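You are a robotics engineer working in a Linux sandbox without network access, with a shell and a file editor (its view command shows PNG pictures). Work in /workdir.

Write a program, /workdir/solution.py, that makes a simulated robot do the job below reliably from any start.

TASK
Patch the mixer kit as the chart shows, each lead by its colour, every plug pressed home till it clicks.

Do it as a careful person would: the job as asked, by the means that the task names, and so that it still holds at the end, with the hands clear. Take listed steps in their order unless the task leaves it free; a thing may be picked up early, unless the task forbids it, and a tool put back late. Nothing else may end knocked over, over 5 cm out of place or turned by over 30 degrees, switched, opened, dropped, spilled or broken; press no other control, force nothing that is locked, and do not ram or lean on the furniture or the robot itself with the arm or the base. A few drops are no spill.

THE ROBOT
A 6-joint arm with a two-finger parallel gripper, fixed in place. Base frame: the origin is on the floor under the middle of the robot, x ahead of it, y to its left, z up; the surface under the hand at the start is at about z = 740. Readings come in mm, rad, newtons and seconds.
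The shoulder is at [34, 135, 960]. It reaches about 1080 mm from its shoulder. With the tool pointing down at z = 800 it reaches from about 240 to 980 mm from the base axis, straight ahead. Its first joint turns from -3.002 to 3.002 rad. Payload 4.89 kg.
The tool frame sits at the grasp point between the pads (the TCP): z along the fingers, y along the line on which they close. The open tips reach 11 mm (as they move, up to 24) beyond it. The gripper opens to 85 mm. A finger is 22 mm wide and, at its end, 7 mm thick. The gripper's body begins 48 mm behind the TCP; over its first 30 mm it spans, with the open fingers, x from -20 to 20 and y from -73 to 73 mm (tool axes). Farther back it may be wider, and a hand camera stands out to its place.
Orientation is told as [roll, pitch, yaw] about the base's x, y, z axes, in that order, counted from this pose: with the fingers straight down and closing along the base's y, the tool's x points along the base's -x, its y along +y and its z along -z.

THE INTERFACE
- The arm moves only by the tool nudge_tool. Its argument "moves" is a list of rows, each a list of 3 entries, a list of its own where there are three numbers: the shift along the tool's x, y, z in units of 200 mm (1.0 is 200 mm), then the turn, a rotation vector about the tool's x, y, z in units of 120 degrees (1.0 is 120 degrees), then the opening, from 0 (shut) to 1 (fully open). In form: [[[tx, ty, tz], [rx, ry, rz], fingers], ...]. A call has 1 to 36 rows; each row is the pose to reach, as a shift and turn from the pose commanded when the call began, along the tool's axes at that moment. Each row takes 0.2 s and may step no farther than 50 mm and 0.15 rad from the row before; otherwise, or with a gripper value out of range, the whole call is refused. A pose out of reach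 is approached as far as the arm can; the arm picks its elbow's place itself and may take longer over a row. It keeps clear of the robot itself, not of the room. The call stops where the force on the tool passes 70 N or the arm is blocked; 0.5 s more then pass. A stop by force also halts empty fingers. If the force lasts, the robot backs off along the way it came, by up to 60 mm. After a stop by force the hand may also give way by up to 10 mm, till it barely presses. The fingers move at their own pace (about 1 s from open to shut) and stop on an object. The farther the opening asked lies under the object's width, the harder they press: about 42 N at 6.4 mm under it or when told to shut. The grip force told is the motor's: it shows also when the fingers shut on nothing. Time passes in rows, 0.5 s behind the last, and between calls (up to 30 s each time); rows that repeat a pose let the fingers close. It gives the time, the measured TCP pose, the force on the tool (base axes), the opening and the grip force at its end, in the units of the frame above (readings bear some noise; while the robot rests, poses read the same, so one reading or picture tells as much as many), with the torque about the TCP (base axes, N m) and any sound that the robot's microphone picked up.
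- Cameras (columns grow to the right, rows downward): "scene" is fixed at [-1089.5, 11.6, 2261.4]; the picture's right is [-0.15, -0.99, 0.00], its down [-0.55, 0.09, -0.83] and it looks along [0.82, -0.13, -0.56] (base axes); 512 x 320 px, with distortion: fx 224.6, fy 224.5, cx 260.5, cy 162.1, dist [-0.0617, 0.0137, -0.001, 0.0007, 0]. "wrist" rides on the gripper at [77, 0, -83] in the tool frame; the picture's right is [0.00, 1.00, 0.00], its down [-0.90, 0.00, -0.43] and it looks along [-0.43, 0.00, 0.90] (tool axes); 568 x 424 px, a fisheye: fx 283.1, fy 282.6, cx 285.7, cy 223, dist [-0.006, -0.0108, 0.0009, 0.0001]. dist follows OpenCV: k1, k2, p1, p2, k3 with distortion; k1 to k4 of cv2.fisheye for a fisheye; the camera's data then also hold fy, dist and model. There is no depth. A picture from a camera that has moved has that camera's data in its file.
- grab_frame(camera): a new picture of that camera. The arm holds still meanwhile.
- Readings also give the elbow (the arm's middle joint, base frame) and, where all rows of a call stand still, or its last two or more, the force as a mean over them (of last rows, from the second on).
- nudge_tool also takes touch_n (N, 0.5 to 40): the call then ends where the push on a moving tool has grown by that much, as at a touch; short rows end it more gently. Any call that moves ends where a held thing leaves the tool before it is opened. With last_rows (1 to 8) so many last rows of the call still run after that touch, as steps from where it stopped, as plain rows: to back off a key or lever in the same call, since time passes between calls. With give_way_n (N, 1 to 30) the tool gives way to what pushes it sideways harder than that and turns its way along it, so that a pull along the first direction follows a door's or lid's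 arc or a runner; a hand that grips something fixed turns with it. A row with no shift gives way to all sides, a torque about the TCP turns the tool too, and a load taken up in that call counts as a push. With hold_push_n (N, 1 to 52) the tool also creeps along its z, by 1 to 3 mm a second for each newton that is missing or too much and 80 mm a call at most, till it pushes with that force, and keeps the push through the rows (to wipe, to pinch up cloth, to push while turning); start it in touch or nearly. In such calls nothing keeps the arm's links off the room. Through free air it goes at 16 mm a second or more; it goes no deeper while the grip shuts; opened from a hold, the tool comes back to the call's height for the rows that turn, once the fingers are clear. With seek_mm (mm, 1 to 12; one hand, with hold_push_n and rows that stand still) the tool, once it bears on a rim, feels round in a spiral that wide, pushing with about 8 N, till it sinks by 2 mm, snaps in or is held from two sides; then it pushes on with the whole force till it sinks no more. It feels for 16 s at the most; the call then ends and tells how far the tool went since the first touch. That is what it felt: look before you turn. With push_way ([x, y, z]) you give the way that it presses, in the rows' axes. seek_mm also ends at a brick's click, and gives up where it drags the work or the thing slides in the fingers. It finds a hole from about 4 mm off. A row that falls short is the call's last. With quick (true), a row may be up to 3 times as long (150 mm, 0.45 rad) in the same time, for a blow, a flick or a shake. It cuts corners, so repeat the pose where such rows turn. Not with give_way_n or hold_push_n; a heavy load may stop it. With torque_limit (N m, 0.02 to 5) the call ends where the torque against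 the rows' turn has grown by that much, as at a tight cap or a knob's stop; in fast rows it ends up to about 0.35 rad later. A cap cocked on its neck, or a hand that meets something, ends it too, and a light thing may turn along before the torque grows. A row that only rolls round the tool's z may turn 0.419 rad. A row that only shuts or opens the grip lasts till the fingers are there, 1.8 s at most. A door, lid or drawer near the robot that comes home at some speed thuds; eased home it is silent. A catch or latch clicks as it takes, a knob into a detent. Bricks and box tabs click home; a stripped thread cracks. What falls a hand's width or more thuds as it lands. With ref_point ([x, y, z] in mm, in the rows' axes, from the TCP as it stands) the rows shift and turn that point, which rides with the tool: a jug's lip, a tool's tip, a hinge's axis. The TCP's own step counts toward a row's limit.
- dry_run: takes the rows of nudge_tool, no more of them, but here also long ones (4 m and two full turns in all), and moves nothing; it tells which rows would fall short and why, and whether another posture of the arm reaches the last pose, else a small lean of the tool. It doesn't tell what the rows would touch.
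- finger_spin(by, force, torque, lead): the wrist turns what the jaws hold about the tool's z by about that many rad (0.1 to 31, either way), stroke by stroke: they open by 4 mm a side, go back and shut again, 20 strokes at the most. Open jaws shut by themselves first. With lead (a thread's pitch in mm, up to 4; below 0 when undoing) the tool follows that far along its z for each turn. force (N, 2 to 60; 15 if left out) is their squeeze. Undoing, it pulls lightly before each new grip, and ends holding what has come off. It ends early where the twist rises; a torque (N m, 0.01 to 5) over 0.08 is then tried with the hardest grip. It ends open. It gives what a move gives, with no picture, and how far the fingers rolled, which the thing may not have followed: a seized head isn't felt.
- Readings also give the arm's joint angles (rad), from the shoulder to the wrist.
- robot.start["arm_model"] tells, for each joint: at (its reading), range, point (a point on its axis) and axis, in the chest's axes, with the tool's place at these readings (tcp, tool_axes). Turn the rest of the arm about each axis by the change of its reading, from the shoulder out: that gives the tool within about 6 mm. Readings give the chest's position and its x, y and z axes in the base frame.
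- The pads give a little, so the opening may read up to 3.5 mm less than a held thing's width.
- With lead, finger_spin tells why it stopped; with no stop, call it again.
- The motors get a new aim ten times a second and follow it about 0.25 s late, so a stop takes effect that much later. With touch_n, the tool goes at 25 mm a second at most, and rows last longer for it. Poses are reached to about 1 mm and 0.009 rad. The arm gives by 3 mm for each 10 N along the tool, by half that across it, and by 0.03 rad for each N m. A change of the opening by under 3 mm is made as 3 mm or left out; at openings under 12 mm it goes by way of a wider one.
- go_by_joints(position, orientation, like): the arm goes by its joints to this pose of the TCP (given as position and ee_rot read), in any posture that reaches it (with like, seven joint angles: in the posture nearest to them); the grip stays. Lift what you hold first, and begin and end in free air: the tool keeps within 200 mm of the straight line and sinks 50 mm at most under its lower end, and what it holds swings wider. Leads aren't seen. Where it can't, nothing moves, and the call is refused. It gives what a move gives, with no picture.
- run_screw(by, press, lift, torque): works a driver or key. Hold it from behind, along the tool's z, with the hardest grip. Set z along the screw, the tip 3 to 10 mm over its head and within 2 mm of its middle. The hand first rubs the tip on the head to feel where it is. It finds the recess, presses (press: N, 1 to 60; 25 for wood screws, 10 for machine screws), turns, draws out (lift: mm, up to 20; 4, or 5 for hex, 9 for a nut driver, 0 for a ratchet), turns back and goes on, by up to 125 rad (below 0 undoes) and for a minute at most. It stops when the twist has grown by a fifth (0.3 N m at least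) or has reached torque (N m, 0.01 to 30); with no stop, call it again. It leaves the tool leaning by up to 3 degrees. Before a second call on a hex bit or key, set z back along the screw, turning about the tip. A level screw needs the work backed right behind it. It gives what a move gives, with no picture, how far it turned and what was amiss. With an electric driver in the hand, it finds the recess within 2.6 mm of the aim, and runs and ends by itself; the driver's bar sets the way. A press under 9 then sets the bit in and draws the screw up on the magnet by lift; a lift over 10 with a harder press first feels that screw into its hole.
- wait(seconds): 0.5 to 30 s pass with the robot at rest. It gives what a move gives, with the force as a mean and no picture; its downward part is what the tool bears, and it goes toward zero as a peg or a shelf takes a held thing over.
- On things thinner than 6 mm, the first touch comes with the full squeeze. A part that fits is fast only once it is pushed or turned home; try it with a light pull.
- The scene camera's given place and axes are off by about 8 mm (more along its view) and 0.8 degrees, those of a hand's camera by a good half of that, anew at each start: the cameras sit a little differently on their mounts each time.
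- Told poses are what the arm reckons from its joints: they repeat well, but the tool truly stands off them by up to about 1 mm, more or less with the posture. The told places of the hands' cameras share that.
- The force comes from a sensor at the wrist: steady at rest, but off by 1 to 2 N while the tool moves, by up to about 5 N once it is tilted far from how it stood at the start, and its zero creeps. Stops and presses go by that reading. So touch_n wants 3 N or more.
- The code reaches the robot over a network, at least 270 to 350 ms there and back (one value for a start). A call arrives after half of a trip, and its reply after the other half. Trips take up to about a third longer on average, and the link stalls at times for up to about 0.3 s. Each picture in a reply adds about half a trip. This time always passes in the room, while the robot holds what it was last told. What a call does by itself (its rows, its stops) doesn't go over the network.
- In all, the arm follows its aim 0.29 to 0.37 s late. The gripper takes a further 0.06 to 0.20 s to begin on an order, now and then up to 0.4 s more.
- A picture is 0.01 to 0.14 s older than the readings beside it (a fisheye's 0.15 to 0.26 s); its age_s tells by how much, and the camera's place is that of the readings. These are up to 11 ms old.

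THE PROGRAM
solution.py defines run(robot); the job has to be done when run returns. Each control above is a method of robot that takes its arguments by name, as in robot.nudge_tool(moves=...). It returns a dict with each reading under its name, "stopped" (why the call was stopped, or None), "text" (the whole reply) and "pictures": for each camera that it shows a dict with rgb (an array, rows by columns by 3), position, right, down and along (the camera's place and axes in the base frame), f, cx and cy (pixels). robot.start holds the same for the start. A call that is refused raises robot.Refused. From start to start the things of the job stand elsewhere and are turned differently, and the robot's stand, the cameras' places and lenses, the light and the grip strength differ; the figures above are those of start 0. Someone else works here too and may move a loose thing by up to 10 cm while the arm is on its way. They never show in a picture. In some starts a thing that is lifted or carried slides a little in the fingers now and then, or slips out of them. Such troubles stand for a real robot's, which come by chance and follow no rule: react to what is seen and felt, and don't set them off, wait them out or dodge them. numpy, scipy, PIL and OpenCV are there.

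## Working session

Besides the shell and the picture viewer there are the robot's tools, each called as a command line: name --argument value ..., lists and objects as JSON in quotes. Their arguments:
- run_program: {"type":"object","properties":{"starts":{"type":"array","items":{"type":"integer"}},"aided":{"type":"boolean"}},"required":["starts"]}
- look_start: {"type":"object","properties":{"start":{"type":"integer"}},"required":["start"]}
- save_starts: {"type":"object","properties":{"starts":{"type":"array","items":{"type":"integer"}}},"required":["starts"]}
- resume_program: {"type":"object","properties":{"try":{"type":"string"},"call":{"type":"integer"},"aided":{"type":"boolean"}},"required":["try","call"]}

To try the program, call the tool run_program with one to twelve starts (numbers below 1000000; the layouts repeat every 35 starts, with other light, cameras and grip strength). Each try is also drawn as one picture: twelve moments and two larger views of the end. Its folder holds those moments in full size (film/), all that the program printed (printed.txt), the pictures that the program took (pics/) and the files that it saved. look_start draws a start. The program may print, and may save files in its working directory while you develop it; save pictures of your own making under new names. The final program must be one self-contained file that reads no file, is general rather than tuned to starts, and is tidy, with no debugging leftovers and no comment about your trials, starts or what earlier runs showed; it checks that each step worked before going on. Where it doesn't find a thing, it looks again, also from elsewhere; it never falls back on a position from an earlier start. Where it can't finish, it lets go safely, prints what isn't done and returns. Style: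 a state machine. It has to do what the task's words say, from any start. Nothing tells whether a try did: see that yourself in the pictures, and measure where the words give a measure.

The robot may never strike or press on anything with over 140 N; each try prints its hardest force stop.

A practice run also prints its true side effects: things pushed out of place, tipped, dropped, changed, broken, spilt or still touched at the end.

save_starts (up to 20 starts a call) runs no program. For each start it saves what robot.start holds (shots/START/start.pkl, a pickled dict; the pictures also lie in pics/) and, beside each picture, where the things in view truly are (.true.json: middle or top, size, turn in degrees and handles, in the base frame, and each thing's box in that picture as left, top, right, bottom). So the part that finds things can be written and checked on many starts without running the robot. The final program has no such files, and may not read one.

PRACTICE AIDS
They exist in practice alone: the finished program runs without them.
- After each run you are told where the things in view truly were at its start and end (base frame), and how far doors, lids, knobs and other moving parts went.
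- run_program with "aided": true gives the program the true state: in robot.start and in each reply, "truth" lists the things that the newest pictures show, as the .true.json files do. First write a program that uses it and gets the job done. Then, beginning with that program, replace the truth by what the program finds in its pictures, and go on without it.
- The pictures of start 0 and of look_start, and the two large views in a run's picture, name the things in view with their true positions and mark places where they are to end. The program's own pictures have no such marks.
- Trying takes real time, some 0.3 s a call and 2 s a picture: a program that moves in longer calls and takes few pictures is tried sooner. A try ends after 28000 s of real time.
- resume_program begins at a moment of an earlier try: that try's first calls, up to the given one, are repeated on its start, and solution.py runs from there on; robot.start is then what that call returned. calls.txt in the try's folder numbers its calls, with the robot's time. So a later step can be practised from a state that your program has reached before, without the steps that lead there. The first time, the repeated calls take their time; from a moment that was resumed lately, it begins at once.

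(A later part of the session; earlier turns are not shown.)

```bash
cd /workdir && wc -l src/*.py dev_*.py dv.py && ls runs
```

```text
  219 src/10_base.py
  123 src/20_kit.py
  114 src/30_chart.py
  178 src/35_plugs.py
  128 src/40_room.py
  123 src/45_grasps.py
   64 src/50_hand.py
  294 src/60_job.py
   73 dev_note.py
   31 dev_survey.py
    9 dev_tail.py
   33 dv.py
 1389 total
002_start1
004_start31
005_start31
006_start31
007_start31
008_start31
009_start0
009_start1
009_start11
009_start15
009_start18
009_start2
009_start20
009_start3
009_start30
009_start31
009_start4
009_start8
010_start30
011_start30
012_start30
013_start30
014_start30
015_start30
016_start30
017_start0
017_start30
018_start0
018_start30
```

```bash
cd /workdir && cat src/00*.py src/10_base.py src/20_kit.py
```

```text
import collections
import functools
import itertools
import math

import cv2
import numpy as np
from scipy import ndimage
from scipy.optimize import least_squares, linear_sum_assignment
from scipy.spatial.transform import Rotation

UP = np.array([0.0, 0.0, 1.0])

# ---------------------------------------------------------------- geometry


def unit(v):
    v = np.asarray(v, float)
    return v / np.linalg.norm(v)


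def heading(angle):
    return np.array([math.cos(angle), math.sin(angle), 0.0])


def bearing(v):
    return math.atan2(v[1], v[0])


def wrap(angle):
    return (angle + math.pi) % (2 * math.pi) - math.pi


def cross(a, b):
    return np.array([a[1] * b[2] - a[2] * b[1], a[2] * b[0] - a[0] * b[2], a[0] * b[1] - a[1] * b[0]])


def turn(rotvec):
    return cv2.Rodrigues(np.asarray(rotvec, float))[0]


def rotvec_of(R):
    return Rotation.from_matrix(R).as_rotvec()


def nearest_rotation(M):
    u, _, vt = np.linalg.svd(M)
    return u @ vt


def at_height(p, z):
    return np.array([p[0], p[1], z], float)


def tool_pose(reply):
    R = Rotation.from_euler("xyz", reply["ee_rot"]).as_matrix() @ np.diag([-1.0, 1.0, -1.0])
    return np.array(reply["position"], float), R


# ---------------------------------------------------------------- the arm's kinematics

SHOULDER = np.array([60.0, 0.0, 960.0])
UPPER_ARM, FOREARM, SIDE_OFFSET, WRIST_LINK, HAND_LENGTH = 425.0, 392.0, 134.0, 100.0, 242.0
JOINT_RANGE = np.array([[-2.6, 2.6], [-1.2, 1.7], [0.22, 2.66], [-1.0, 4.5], [0.3, 2.84], [-3.02, 3.02]])


def arm_plane(p, z):
    """Turn of the first joint, the shoulder's axis and the second wrist axis for a TCP and a finger direction."""
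    w = p - HAND_LENGTH * z - SHOULDER
    q0 = bearing(w) - math.asin(min(1.0, SIDE_OFFSET / max(math.hypot(w[0], w[1]), 1.0)))
    side = heading(q0 + math.pi / 2)
    return q0, side, unit(cross(z, side))


def wrist_roll(p, R):
    link = arm_plane(p, R[:, 2])[2]
    return math.atan2(cross(R[:, 0], link) @ R[:, 2], -link @ R[:, 0])


def joints_for(p, R):
    """The six joint angles with the elbow up, or None where the pose is out of easy reach."""
    z = R[:, 2]
    q0, side, link = arm_plane(p, z)
    out = heading(q0)
    w = p - HAND_LENGTH * z - WRIST_LINK * link - SHOULDER
    a, b = w @ out, w[2]
    c = (a * a + b * b - UPPER_ARM ** 2 - FOREARM ** 2) / (2 * UPPER_ARM * FOREARM)
    if abs(c) > 1 or a < 120:
        return None
    elbow = math.acos(c)
    lift = math.atan2(a, b) - math.atan2(FOREARM * math.sin(elbow), UPPER_ARM + FOREARM * c)
    q = np.array([q0, lift, elbow, lift + elbow - math.atan2(-link[2], link @ out),
                  math.acos(np.clip(z @ side, -1, 1)), wrist_roll(p, R)])
    return q if np.all((q > JOINT_RANGE[:, 0]) & (q < JOINT_RANGE[:, 1])) else None


def between(start, end, pivot=np.zeros(3), step=40.0, angle=0.13):
    """Poses from start to end: the pivot (tool frame) goes straight, and the last joint stays in its range."""
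    (p0, R0), (p1, R1) = start, end
    a, b = p0 + R0 @ pivot, p1 + R1 @ pivot
    roll0, roll1 = wrist_roll(p0, R0), wrist_roll(p1, R1)
    axis = cross(R0[:, 2], R1[:, 2])
    swing = axis / max(np.linalg.norm(axis), 1e-9) * math.atan2(np.linalg.norm(axis), R0[:, 2] @ R1[:, 2])
    twist = rotvec_of((turn(swing) @ R0).T @ R1)[2]
    if abs(twist - (roll1 - roll0)) > math.pi:
        twist -= math.copysign(2 * math.pi, twist)
    turned = math.hypot(np.linalg.norm(swing), twist)
    n = max(1, math.ceil(max((np.linalg.norm(b - a) + turned * np.linalg.norm(pivot)) / step, turned / angle)))
    poses = []
    for t in np.arange(1, n + 1) / n:
        R = turn(swing * t) @ R0 @ turn(UP * twist * t)
        poses.append((a + (b - a) * t - R @ pivot, R))
    return poses


# ---------------------------------------------------------------- the hand's camera

LENS_PLACE = np.array([77.0, 0.0, -83.0])
LENS_AXES = nearest_rotation(np.array([[0, 1, 0], [-0.9023, 0, -0.4313], [-0.4313, 0, 0.9023]]).T)


def viewing_pose(target, distance, lens_side, slant=0.0):
    """Tool pose that shows the target in the part of the picture that the fingers leave free.

    The camera stands on the lens_side (a bearing) of the hand and sees the target from a direction
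    that leans by slant from the vertical, toward that side."""
    side = heading(lens_side)
    eye = target + distance * (math.cos(slant) * UP + math.sin(slant) * side)
    lean = slant + 0.24
    along = -math.cos(lean) * UP - math.sin(lean) * side
    down = math.sin(lean) * UP - math.cos(lean) * side
    R = np.column_stack([cross(down, along), down, along]) @ LENS_AXES.T
    return eye - R @ LENS_PLACE, R


class View:
    """A picture of the hand's camera with its geometry, from the tool's pose and the fingers' gap."""

    def __init__(self, picture, pose, gap, mount=np.zeros(6)):
        self.rgb = np.asarray(picture["rgb"])
        self.pose, self.gap = pose, gap
        self.told_place, self.told_axes = pose[0] + pose[1] @ LENS_PLACE, pose[1] @ LENS_AXES
        self.focal = np.array([picture["f"], picture["fy"]])
        self.centre = np.array([picture["cx"], picture["cy"]])
        self.dist = np.array(picture["dist"])
        self.remount(mount)

    def remount(self, mount):
        """Apply the error of the camera's mount: a shift and a turn in the camera's own axes."""
        self.place = self.told_place + self.told_axes @ mount[:3]
        self.axes = self.told_axes @ turn(mount[3:])

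    def _stretch(self, theta):
        t, k = theta * theta, self.dist
        return 1 + t * (k[0] + t * (k[1] + t * (k[2] + t * k[3])))

    def project(self, points):
        q = (np.asarray(points, float) - self.place) @ self.axes
        r = np.hypot(q[..., 0], q[..., 1]) + 1e-9
        theta = np.minimum(np.arctan2(r, q[..., 2]), 1.5)
        return q[..., :2] * (theta * self._stretch(theta) / r)[..., None] * self.focal + self.centre

    def rays(self, pixels):
        m = (np.asarray(pixels, float) - self.centre) / self.focal
        r = np.linalg.norm(m, axis=-1) + 1e-9
        theta = r
        for _ in range(5):
            theta = r / self._stretch(theta)
        return np.concatenate([m * (np.sin(theta) / r)[..., None], np.cos(theta)[..., None]], -1) @ self.axes.T

    def on_level(self, pixels, z):
        d = self.rays(pixels)
        return self.place + d * ((z - self.place[2]) / np.minimum(d[..., 2], -1e-3))[..., None]

    def shows(self, points):
        """Whether points fall inside the lens's circle and clear of the hand."""
        uv = self.project(points)
        u, v = uv[..., 0], uv[..., 1]
        off = np.abs(u - self.centre[0])
        inside = (u > 2) & (u < self.rgb.shape[1] - 3) & (v > 2) & (np.linalg.norm(uv - self.centre, axis=-1) < 282)
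        point, lens = [(q - self.pose[0]) @ self.pose[1] for q in (np.asarray(points), self.place)]
        share = np.clip((lens[0] + 14) / np.maximum(lens[0] - point[..., 0], 1.0), 0, 1)
        between_pads = (np.abs(lens[1] + share * (point[..., 1] - lens[1])) < self.gap / 2 - 1) & (v < 385)
        return inside & (between_pads | (v < np.where(off < 105, 240, 305)))

    def sample(self, points, image=None):
        """The picture's values at a 2-d array of points."""
        uv = self.project(points).astype(np.float32)
        image = self.rgb.astype(np.float32) if image is None else image
        return cv2.remap(image, uv[..., 0], uv[..., 1], cv2.INTER_LINEAR, borderMode=cv2.BORDER_REPLICATE)

    def balanced(self):
        """The picture in units of the table top's colour."""
        rgb = self.rgb.astype(np.float32)
        some = rgb[20:300:4, 80:490:4].reshape(-1, 3)
        grey = some[np.ptp(some, axis=1) < 0.3 * some.max(axis=1)]
        grey = grey if len(grey) > 50 else some
        light = grey.sum(axis=1)
        return rgb / np.median(grey[light >= np.percentile(light, 60)], axis=0).astype(np.float32)


def grid(centre, right, down, half_width, half_height, pitch):
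    """Points of a plane, laid out like the pixels of a picture."""
    a = np.arange(-round(half_width / pitch), round(half_width / pitch) + 1) * pitch
    b = np.arange(-round(half_height / pitch), round(half_height / pitch) + 1) * pitch
    return centre + a[None, :, None] * right + b[:, None, None] * down


def peak_of(score):
    """Height and sub-pixel (column, row) of the highest value."""
    row, col = np.unravel_index(np.argmax(score), score.shape)

    def vertex(line, i):
        if i in (0, len(line) - 1):
            return float(i)
        return i + 0.5 * (line[i - 1] - line[i + 1]) / min(line[i - 1] - 2 * line[i] + line[i + 1], -1e-9)

    return float(score[row, col]), np.array([vertex(score[row], col), vertex(score[:, col], row)])


# ---------------------------------------------------------------- the kit

# Kit frame: origin on the table under camera A's socket, u along the front row, v toward the mixer.
SOCKETS = {
    "CAMERA A": ("bnc", (0.0, 0.0, 40.0)),
    "CAMERA B": ("bnc", (80.0, 0.0, 40.0)),
    "CAMERA C": ("bnc", (160.0, 0.0, 40.0)),
    "ENCODER": ("hdmi", (246.0, 0.0, 40.0)),
    "ROUTER": ("rj45", (332.0, 0.0, 40.0)),
    "IN 1": ("bnc", (56.0, 123.0, 52.0)),
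    "IN 2": ("bnc", (108.0, 123.0, 52.0)),
    "IN 3": ("bnc", (160.0, 123.0, 52.0)),
    "PROGRAM": ("hdmi", (218.0, 123.0, 52.0)),
    "NETWORK": ("rj45", (276.0, 123.0, 52.0)),
}
HOLES = {"bnc": (10.0, 10.0), "hdmi": (15.5, 6.0), "rj45": (13.0, 9.5)}
PLATE_SIDE = 28.0
BOARD = (-53.0, 385.0, -55.0, 178.0, 9.0)
TABLE_GUESS = 740.0


class Kit:
    def __init__(self, pose):
        self.pose = np.array(pose, float)
        self.origin, self.table = self.pose[:3], self.pose[2]
        self.u, self.v = heading(pose[3]), heading(pose[3] + math.pi / 2)
        self.axes = np.column_stack([self.u, self.v, UP])

    def world(self, local):
        return self.origin + np.asarray(local, float) @ self.axes.T

    def local(self, points):
        return (np.asarray(points, float) - self.origin) @ self.axes

    def socket(self, name):
        return self.world(SOCKETS[name][1])

    def middle(self):
        return self.world([(BOARD[0] + BOARD[1]) / 2, (BOARD[2] + BOARD[3]) / 2, 40.0])


def board_outline(view):
    """Smallest rectangle round the wooden board in a view: middle, sides and bearing of the long side."""
    hsv = cv2.cvtColor(view.balanced(), cv2.COLOR_RGB2HSV)
    wood = (hsv[..., 0] > 22) & (hsv[..., 0] < 44) & (hsv[..., 1] > 0.3) & (hsv[..., 2] > 0.45)
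    wood = ndimage.binary_opening(wood, iterations=2)
    pixels = np.argwhere(wood)[:, ::-1]
    points = view.on_level(pixels, TABLE_GUESS + BOARD[4])
    points = points[np.linalg.norm(points[:, :2], axis=1) < 1200, :2]
    if len(points) < 150:
        return None
    cells = ((points + 1200) / 8).astype(int)
    plan = np.zeros((301, 301), bool)
    plan[cells[:, 0], cells[:, 1]] = True
    labels = ndimage.label(ndimage.binary_dilation(plan, iterations=3))[0][cells[:, 0], cells[:, 1]]
    points = points[labels == np.bincount(labels).argmax()]
    middle, (a, b), angle = cv2.minAreaRect(points.astype(np.float32))
    return at_height(middle, TABLE_GUESS), (max(a, b), min(a, b)), math.radians(angle + (90 if a < b else 0))


def socket_pattern(kind, pitch):
    """A socket's light plate with its hole, as seen from above."""
    p = grid(np.zeros(2), np.array([1.0, 0.0]), np.array([0.0, 1.0]), 17.0, 17.0, pitch)
    x, y = np.abs(p[..., 0]), np.abs(p[..., 1])
    w, h = HOLES[kind]
    hole = np.hypot(x, y) - w / 2 if kind == "bnc" else np.maximum(x - w / 2, y - h / 2)
    plate = np.minimum(PLATE_SIDE / 2 - np.maximum(x, y), hole)
    return (0.5 + 0.5 * np.tanh(plate / 0.7)).astype(np.float32)


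def find_socket(view, kit, name, reach):
    """Match quality and pixel of a socket, looked for within reach of where the kit's pose puts it."""
    pitch = 0.5
    centre = kit.socket(name)
    if not view.shows(grid(centre, kit.u, kit.v, 18.0, 18.0, 18.0)).all():
        return 0.0, None
    patch = view.sample(grid(centre, kit.u, kit.v, 17 + reach, 17 + reach, pitch))[..., 0]
    pattern = socket_pattern(SOCKETS[name][0], pitch)
    score = cv2.matchTemplate(*[a - cv2.GaussianBlur(a, (0, 0), 6) for a in (patch, pattern)], cv2.TM_CCOEFF_NORMED)
    quality, at = peak_of(score)
    shift = at * pitch - reach
    return quality, view.project(centre + shift[0] * kit.u + shift[1] * kit.v)


def sight_sockets(views, kit, reach):
    found = [(view, name, *find_socket(view, kit, name, reach)) for view in views for name in SOCKETS]
    return [(view, name, pixel) for view, name, quality, pixel in found if quality > 0.6]


def fit_kit(sightings, kit, mount):
    """Kit pose and camera mount that explain the sightings best, and the typical miss in pixels."""
    views = {id(view): view for view, _, _ in sightings}.values()

    def misses(x):
        for view in views:
            view.remount(x[4:])
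        trial = Kit(x[:4])
        pixels = [view.project(trial.socket(name)) - pixel for view, name, pixel in sightings]
        return np.concatenate(pixels + [x[4:7] / 15, x[7:] / 0.03, [(x[2] - TABLE_GUESS) / 2]])

    fit = least_squares(misses, np.concatenate([kit.pose, mount]), loss="soft_l1", f_scale=0.5, x_scale="jac")
    miss = np.percentile(np.abs(misses(fit.x)[:-7]), 80)
    return Kit(fit.x[:4]), fit.x[4:], miss


def recognise_kit(view):
    """The kit's pose from a view of the whole board, or None."""
    outline = board_outline(view)
    if outline is None:
        return None
    middle, _, angle = outline
    guesses = []
    for yaw in (angle, angle + math.pi):
        kit = Kit([*middle, yaw])
        kit = Kit([*(2 * middle - kit.middle())[:2], TABLE_GUESS, yaw])
        guesses.append((sight_sockets([view], kit, 16.0), kit))
    sightings, kit = max(guesses, key=lambda guess: len(guess[0]))
    if len(sightings) < 6:
        return None
    kit, _, miss = fit_kit(sightings, kit, np.zeros(6))
    return kit if miss < 1.0 else None
cat: 'src/00*.py': No such file or directory
```

```bash
cd /workdir && cat src/30_chart.py src/35_plugs.py
```

```text
# ---------------------------------------------------------------- colours

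HUES = {"red": (2.0, 16.0, 0.42), "yellow": (52.0, 12.0, 0.45), "green": (122.0, 35.0, 0.27), "blue": (218.0, 22.0, 0.42)}
LEADS = {"red": "bnc", "yellow": "bnc", "blue": "bnc", "black": "hdmi", "green": "rj45"}


def ramp(x, low, high):
    return np.clip((x - low) / (high - low), 0.0, 1.0)


def likeness(view, colour):
    """Per pixel, from 0 to 1, how much the picture has a lead's colour."""
    hue, saturation, value = cv2.split(cv2.cvtColor(view.balanced(), cv2.COLOR_RGB2HSV))
    if colour == "black":
        return ramp(value, 0.72, 0.38) * ramp(saturation * value, 0.2, 0.1)
    middle, spread, least = HUES[colour]
    off = np.abs((hue - middle + 180) % 360 - 180)
    return ramp(off, spread + 3, spread - 3) * ramp(saturation, least - 0.17, least + 0.17) * ramp(value, 0.06, 0.14)


# ---------------------------------------------------------------- the chart

# The card leans back; places on it are (across, up the slope) from the middle of its lower edge.
CHART_SIZE, CHART_LEAN, CHART_FOOT = (420.0, 300.0), math.radians(30), 5.0
CHART_ROWS = 203.0 - 44.5 * np.arange(5)
BAR_HALF_LENGTH = 71.0
GLYPHS = {
    "A": ("..#..", ".#.#.", ".#.#.", ".#.#.", "#####", "#...#", "#...#"),
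    "B": ("####.", "#...#", "#...#", "####.", "#...#", "#...#", "####."),
    "C": (".###.", "#...#", "#....", "#....", "#....", "#...#", ".###."),
    "1": ("..#..", "###..", "..#..", "..#..", "..#..", "..#..", "#####"),
    "2": (".###.", "#...#", "....#", "..##.", ".#...", "#....", "#####"),
    "3": (".###.", "#...#", "....#", "..##.", "....#", "#...#", ".###."),
}


class Chart:
    def __init__(self, x, y, yaw, table):
        self.foot = np.array([x, y, table + CHART_FOOT])
        self.across, self.back = heading(yaw), heading(yaw + math.pi / 2)
        self.slope = math.cos(CHART_LEAN) * UP + math.sin(CHART_LEAN) * self.back

    def at(self, across, up):
        return self.foot + np.multiply.outer(across, self.across) + np.multiply.outer(up, self.slope)


def colour_bar(view, colour, kit):
    """End pixels of the chart's bar of a colour: the thickest long straight streak behind the board."""
    labels, count = ndimage.label(likeness(view, colour) > 0.5)
    best = (0, None)
    for label in 1 + np.flatnonzero(np.bincount(labels.ravel())[1:count + 1] > 120):
        pixels = np.argwhere(labels == label)[:, ::-1].astype(float)
        middle = pixels.mean(axis=0)
        _, spread, axes = np.linalg.svd(pixels - middle, full_matrices=False)
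        length, width = spread * math.sqrt(12 / len(pixels))
        behind = kit.local(view.on_level(middle, kit.table))[1] > BOARD[3]
        if behind and 50 < length < 220 and width < 0.15 * length and len(pixels) > best[0]:
            ends = middle + np.outer([-0.5, 0.5], axes[0] * length)
            best = (len(pixels), ends[np.argsort(view.rays(ends) @ kit.u)])
    return best[1]


def locate_chart(view, kit):
    """The chart's pose and the colour of each row from the top, or None."""
    bars = {colour: colour_bar(view, colour, kit) for colour in HUES}
    if any(ends is None for ends in bars.values()):
        return None
    order = sorted(bars, key=lambda colour: -view.rays(bars[colour])[:, 2].sum())
    fits = []
    for black_row in range(5):
        colours = order[:black_row] + ["black"] + order[black_row:]

        def misses(x):
            chart = Chart(*x, kit.table)
            ends = np.array([-BAR_HALF_LENGTH, BAR_HALF_LENGTH])
            return np.concatenate([(view.project(chart.at(ends, np.full(2, up))) - bars[colour]).ravel()
                                   for colour, up in zip(colours, CHART_ROWS) if colour != "black"])

        fit = least_squares(misses, [*kit.world([160, 240, 0])[:2], kit.pose[3]], loss="soft_l1", x_scale="jac")
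        fits.append((np.median(np.abs(fit.fun)), Chart(*fit.x, kit.table), colours))
    miss, chart, colours = min(fits, key=lambda fit: fit[0])
    return (chart, colours) if miss < 2.0 else None


def last_sign_scores(view, chart, side, row, signs):
    """How well the last sign in a row's left (-1) or right (+1) box matches each of the given signs."""
    pitch = 0.4
    centre = chart.at(side * 130.0, CHART_ROWS[row] + 6.5)
    grey = view.sample(grid(centre, chart.across, -chart.slope, 54.5, 14.5, pitch)).mean(axis=2)
    ink = ramp(grey, np.percentile(grey, 85), np.percentile(grey, 2))
    labels = ndimage.label(ink > 0.5)[0]
    marks = [box for box in ndimage.find_objects(labels)
             if 9 < (box[0].stop - box[0].start) * pitch < 27 and (box[1].stop - box[1].start) * pitch > 5]
    if not marks:
        return np.zeros(len(signs))
    mark = cv2.resize(ink[max(marks, key=lambda box: box[1].stop)], (5, 7), interpolation=cv2.INTER_AREA)
    return np.array([np.corrcoef(mark.ravel(), [c == "#" for c in "".join(GLYPHS[sign])])[0, 1] for sign in signs])


def read_chart(view, chart, colours):
    """For each lead its front-row socket and its mixer socket, or None if the print is not clear."""
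    rows = [row for row, colour in enumerate(colours) if LEADS[colour] == "bnc"]
    routes = {colour: [name for name, (kind, _) in SOCKETS.items() if kind == LEADS[colour]]
              for colour in colours if LEADS[colour] != "bnc"}
    for side, word, signs in ((-1, "CAMERA ", "ABC"), (1, "IN ", "123")):
        scores = np.nan_to_num([last_sign_scores(view, chart, side, row, signs) for row in rows])
        picks = linear_sum_assignment(scores, maximize=True)[1]
        if np.sum(picks == scores.argmax(axis=1)) < 3 or scores.max(axis=1).min() < 0.4:
            return None
        for row, pick in zip(rows, picks):
            routes.setdefault(colours[row], []).append(word + signs[pick])
    return routes


# ---------------------------------------------------------------- plugs

# Plug frame: origin in the middle of the body's front face, x toward the nose, y along the body's width.
BODY_LENGTH, BOOT_LENGTH, CABLE = 28.0, 12.0, 4.2
SHAPES = {
    "bnc": {"width": 14.0, "height": 14.0, "nose": 10.0, "colour_ends": -12.0},
    "hdmi": {"width": 20.0, "height": 12.0, "nose": 9.0, "colour_ends": 0.0},
    "rj45": {"width": 15.0, "height": 13.0, "nose": 13.0, "colour_ends": 0.0},
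}


def ring(x, radius):
    a = np.arange(16) * math.pi / 8
    return np.column_stack([np.full(16, x), radius * np.cos(a), radius * np.sin(a)])


def coloured_parts(kind):
    """Corner points of the plug's coloured convex parts: its body and its boot."""
    shape = SHAPES[kind]
    if kind == "bnc":
        body = np.vstack([ring(x, shape["width"] / 2) for x in (shape["colour_ends"], -BODY_LENGTH)])
    else:
        half = np.array([BODY_LENGTH, shape["width"], shape["height"]]) / 2
        signs = np.array([[x, y, z] for x in (-1, 1) for y in (-1, 1) for z in (-1, 1)])
        body = np.vstack([signs * (half - 1.0 + np.eye(3)[k]) for k in range(3)]) - [half[0], 0, 0]
    return body, np.vstack([ring(-BODY_LENGTH, 4.4), ring(-BODY_LENGTH - BOOT_LENGTH, 2.4)])


class Plug:
    def __init__(self, colour, face, angles):
        """angles: bearing of the nose, its dip under the level, and the roll about the plug's length."""
        self.colour, self.kind = colour, LEADS[colour]
        self.shape = SHAPES[self.kind]
        self.face, self.angles = np.array(face, float), np.array(angles, float)
        self.axes = turn(UP * angles[0]) @ turn([0, angles[1], 0]) @ turn([angles[2], 0, 0])
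        self.way = self.axes[:, 0]
        self.middle = self.along(-BODY_LENGTH / 2)
        self.on_edge = abs(math.sin(angles[2])) > 0.7

    def along(self, x):
        return self.face + np.multiply.outer(x, self.way)

    def world(self, local):
        return self.face + np.asarray(local) @ self.axes.T


def plug_stencils(kind):
    """Weights that score a plan of a colour (1 mm a pixel) for a plug, at each of 36 bearings."""
    shape = SHAPES[kind]
    half, front = shape["width"] / 2, shape["colour_ends"]
    p = grid(np.zeros(2), np.array([1.0, 0.0]), np.array([0.0, 1.0]), 32, 32, 1.0)
    stencils = []
    for angle in np.arange(36) * math.pi / 18:
        x = p @ heading(angle)[:2] + (front - BODY_LENGTH) / 2
        y = np.abs(p @ heading(angle + math.pi / 2)[:2])
        rear = -BODY_LENGTH - x
        zones = [(0.7, (x < front - 1) & (rear < -1) & (y < half - 1)),
                 (0.3, (rear > 0) & (rear < 16) & (y < 3.5 - 0.14 * rear)),
                 (-0.35, (x > front + 2.5) & (x < front + 11) & (y < half)),
                 (-0.35, (x < front) & (rear < 0) & (y > half + 2) & (y < half + 5)),
                 (-0.3, (rear > 3.5) & (rear < 14) & (y > 6) & (y < half + 4))]
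        stencils.append(sum(weight * zone / zone.sum() for weight, zone in zones).astype(np.float32))
    return stencils


STENCILS = {kind: plug_stencils(kind) for kind in SHAPES}


def spot_plugs(view, colour, kit, centre, reach, level=0.0, hidden=None):
    """Plugs of a colour that lie within reach of a centre, roughly, as (score, plug), the clearest first."""
    shape = SHAPES[LEADS[colour]]
    points = grid(at_height(centre, kit.table + level + shape["height"] / 2), kit.u, kit.v, reach, reach, 1.0)
    image = likeness(view, colour)
    if hidden is not None:
        image = np.where(hidden, np.float32(0), image)
    seen = view.shows(points)
    plan = view.sample(points, image) * seen
    depth = cv2.distanceTransform((plan > 0.5).astype(np.uint8), cv2.DIST_L2, 5)
    cores = (depth > 4.6) & (depth == ndimage.maximum_filter(depth, 7)) & (ndimage.maximum_filter(depth, 21) < 19)
    padded = np.pad(plan, 42)
    found = []
    for row, col in np.argwhere(cores):
        window = padded[row:row + 85, col:col + 85]
        scores = np.array([cv2.matchTemplate(window, stencil, cv2.TM_CCORR) for stencil in STENCILS[LEADS[colour]]])
        k, down, right = np.unravel_index(scores.argmax(), scores.shape)
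        yaw = kit.pose[3] + k * math.pi / 18
        middle = points[row, col] + (right - 10) * kit.u + (down - 10) * kit.v
        plug = Plug(colour, middle + heading(yaw) * (BODY_LENGTH - shape["colour_ends"]) / 2, [yaw, 0, 0])
        if scores.max() > 0.55 and view.shows(plug.along(np.array([-42.0, 4.0]))).all():
            found.append((float(scores.max()), plug))
    return distinct(found)


def distinct(found):
    kept = []
    for score, plug in sorted(found, key=lambda item: -item[0]):
        if all(np.linalg.norm(plug.along(-18.0) - other.along(-18.0)) > 12 for _, other in kept):
            kept.append((score, plug))
    return kept


def outline_marks(view, image, plug, reach):
    """Points on the plug's outline (plug frame), the outline's normals, and the pixels where the colour ends."""
    parts = coloured_parts(plug.kind)
    hulls = [view.project(plug.world(part)).astype(np.float32) for part in parts]
    points, normals = [], []
    for part, pixels, other in zip(parts, hulls, hulls[::-1]):
        order, cover = cv2.convexHull(pixels, returnPoints=False).ravel(), cv2.convexHull(other)
        lengths = np.linalg.norm(pixels[np.roll(order, -1)] - pixels[order], axis=1)
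        ends = np.cumsum(lengths)
        for s in np.arange(0.5, ends[-1], max(2.0, ends[-1] / 60)):
            i = np.searchsorted(ends, s)
            a, b, t = order[i], order[(i + 1) % len(order)], 1 - (ends[i] - s) / lengths[i]
            pixel, edge = pixels[a] + t * (pixels[b] - pixels[a]), (pixels[b] - pixels[a]) / lengths[i]
            point = part[a] + t * (part[b] - part[a])
            if point[0] > 0.5 - BODY_LENGTH - BOOT_LENGTH and cv2.pointPolygonTest(cover, pixel.tolist(), True) < -1.5:
                points.append(point)
                normals.append([edge[1], -edge[0]])
    points, normals = np.array(points), np.array(normals)
    steps = np.arange(-reach - 2, reach + 2.1, 0.5)
    start = view.project(plug.world(points))
    lines = (start[:, None] + steps[None, :, None] * normals[:, None]).astype(np.float32)
    profile = cv2.remap(image, lines[..., 0], lines[..., 1], cv2.INTER_LINEAR)
    fall = profile[:, :-8] - profile[:, 8:]
    best = np.argmax(fall * (1 - 0.3 * np.abs(steps[4:-4]) / reach), axis=1)
    near = np.take_along_axis(profile, best[:, None] + np.arange(9), axis=1)
    drop = np.maximum(near[:, :-1] - near[:, 1:], 0) + 1e-6
    offset = steps[best] + drop @ (0.25 + 0.5 * np.arange(8)) / drop.sum(axis=1)
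    good = (fall[np.arange(len(best)), best] > 0.45) & view.shows(plug.world(points))
    return points[good], normals[good], (start + offset[:, None] * normals)[good], len(points)


def fit_plug(views, plug, firmness):
    """Fit a plug's outline to pictures; firmness weighs its height and dip against change.

    Returns the plug and the share of its outline that the pictures bear out."""
    images = [likeness(view, plug.colour) for view in views]
    first = plug
    weights = np.array([0.02, 0.02, firmness, 0.5, 30 * firmness, 2.0 if plug.kind != "bnc" else 100.0])

    def moved(x):
        trial = Plug(first.colour, np.zeros(3), first.angles + x[3:])
        return Plug(first.colour, first.along(-20.0) + x[:3] + 20 * trial.way, trial.angles)

    x = np.zeros(7)
    for reach in (9, 6, 3, 2):
        marks = [outline_marks(view, image, plug, reach) for view, image in zip(views, images)]

        def misses(x):
            trial = moved(x[:6])
            gaps = [np.sum((view.project(trial.world(points)) - pixels) * normals, axis=1) + x[6]
                    for view, (points, normals, pixels, _) in zip(views, marks)]
            return np.concatenate(gaps + [weights * x[:6], [2.0 * x[6]]])

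        fit = least_squares(misses, x, loss="soft_l1", f_scale=0.6, x_scale=[1, 1, 1, 0.05, 0.05, 0.1, 1], max_nfev=15)
        x, plug = fit.x, moved(fit.x[:6])
    return plug, np.sum(np.abs(fit.fun[:-7]) < 1.0) / sum(mark[3] for mark in marks)



def level_by_parallax(plug, view, others):
    """The plug, spotted on the table in one view, moved along that line of sight to where other views show it."""
    sight = unit(view.place - plug.middle)
    shifts = np.arange(0.0, 62.0, 2.0)[:, None] * sight / sight[2]
    spine = plug.along(np.linspace(plug.shape["colour_ends"] - 3, -BODY_LENGTH, 6))
    rim = [plug.world([[x, y, 0.0] for x in (-16.0, -24.0)]) for y in (-3.0, 3.0)]
    points = shifts[:, None] + np.vstack([spine, *rim])
    scores = np.mean([other.sample(points, likeness(other, plug.colour)).mean(axis=1) for other in others], axis=0)
    return Plug(plug.colour, plug.face + shifts[np.argmax(scores - shifts[:, 2] / 200)], plug.angles)


def settled(plug, table):
    """A plug that was measured as all but flat on the table is flat on it."""
    level = table + plug.shape["width" if plug.on_edge else "height"] / 2
    if abs(plug.middle[2] - level) > 1.2 or abs(plug.angles[1]) > 0.045:
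        return plug
    return Plug(plug.colour, at_height(plug.face, level), plug.angles * [1, 0, 1])
```

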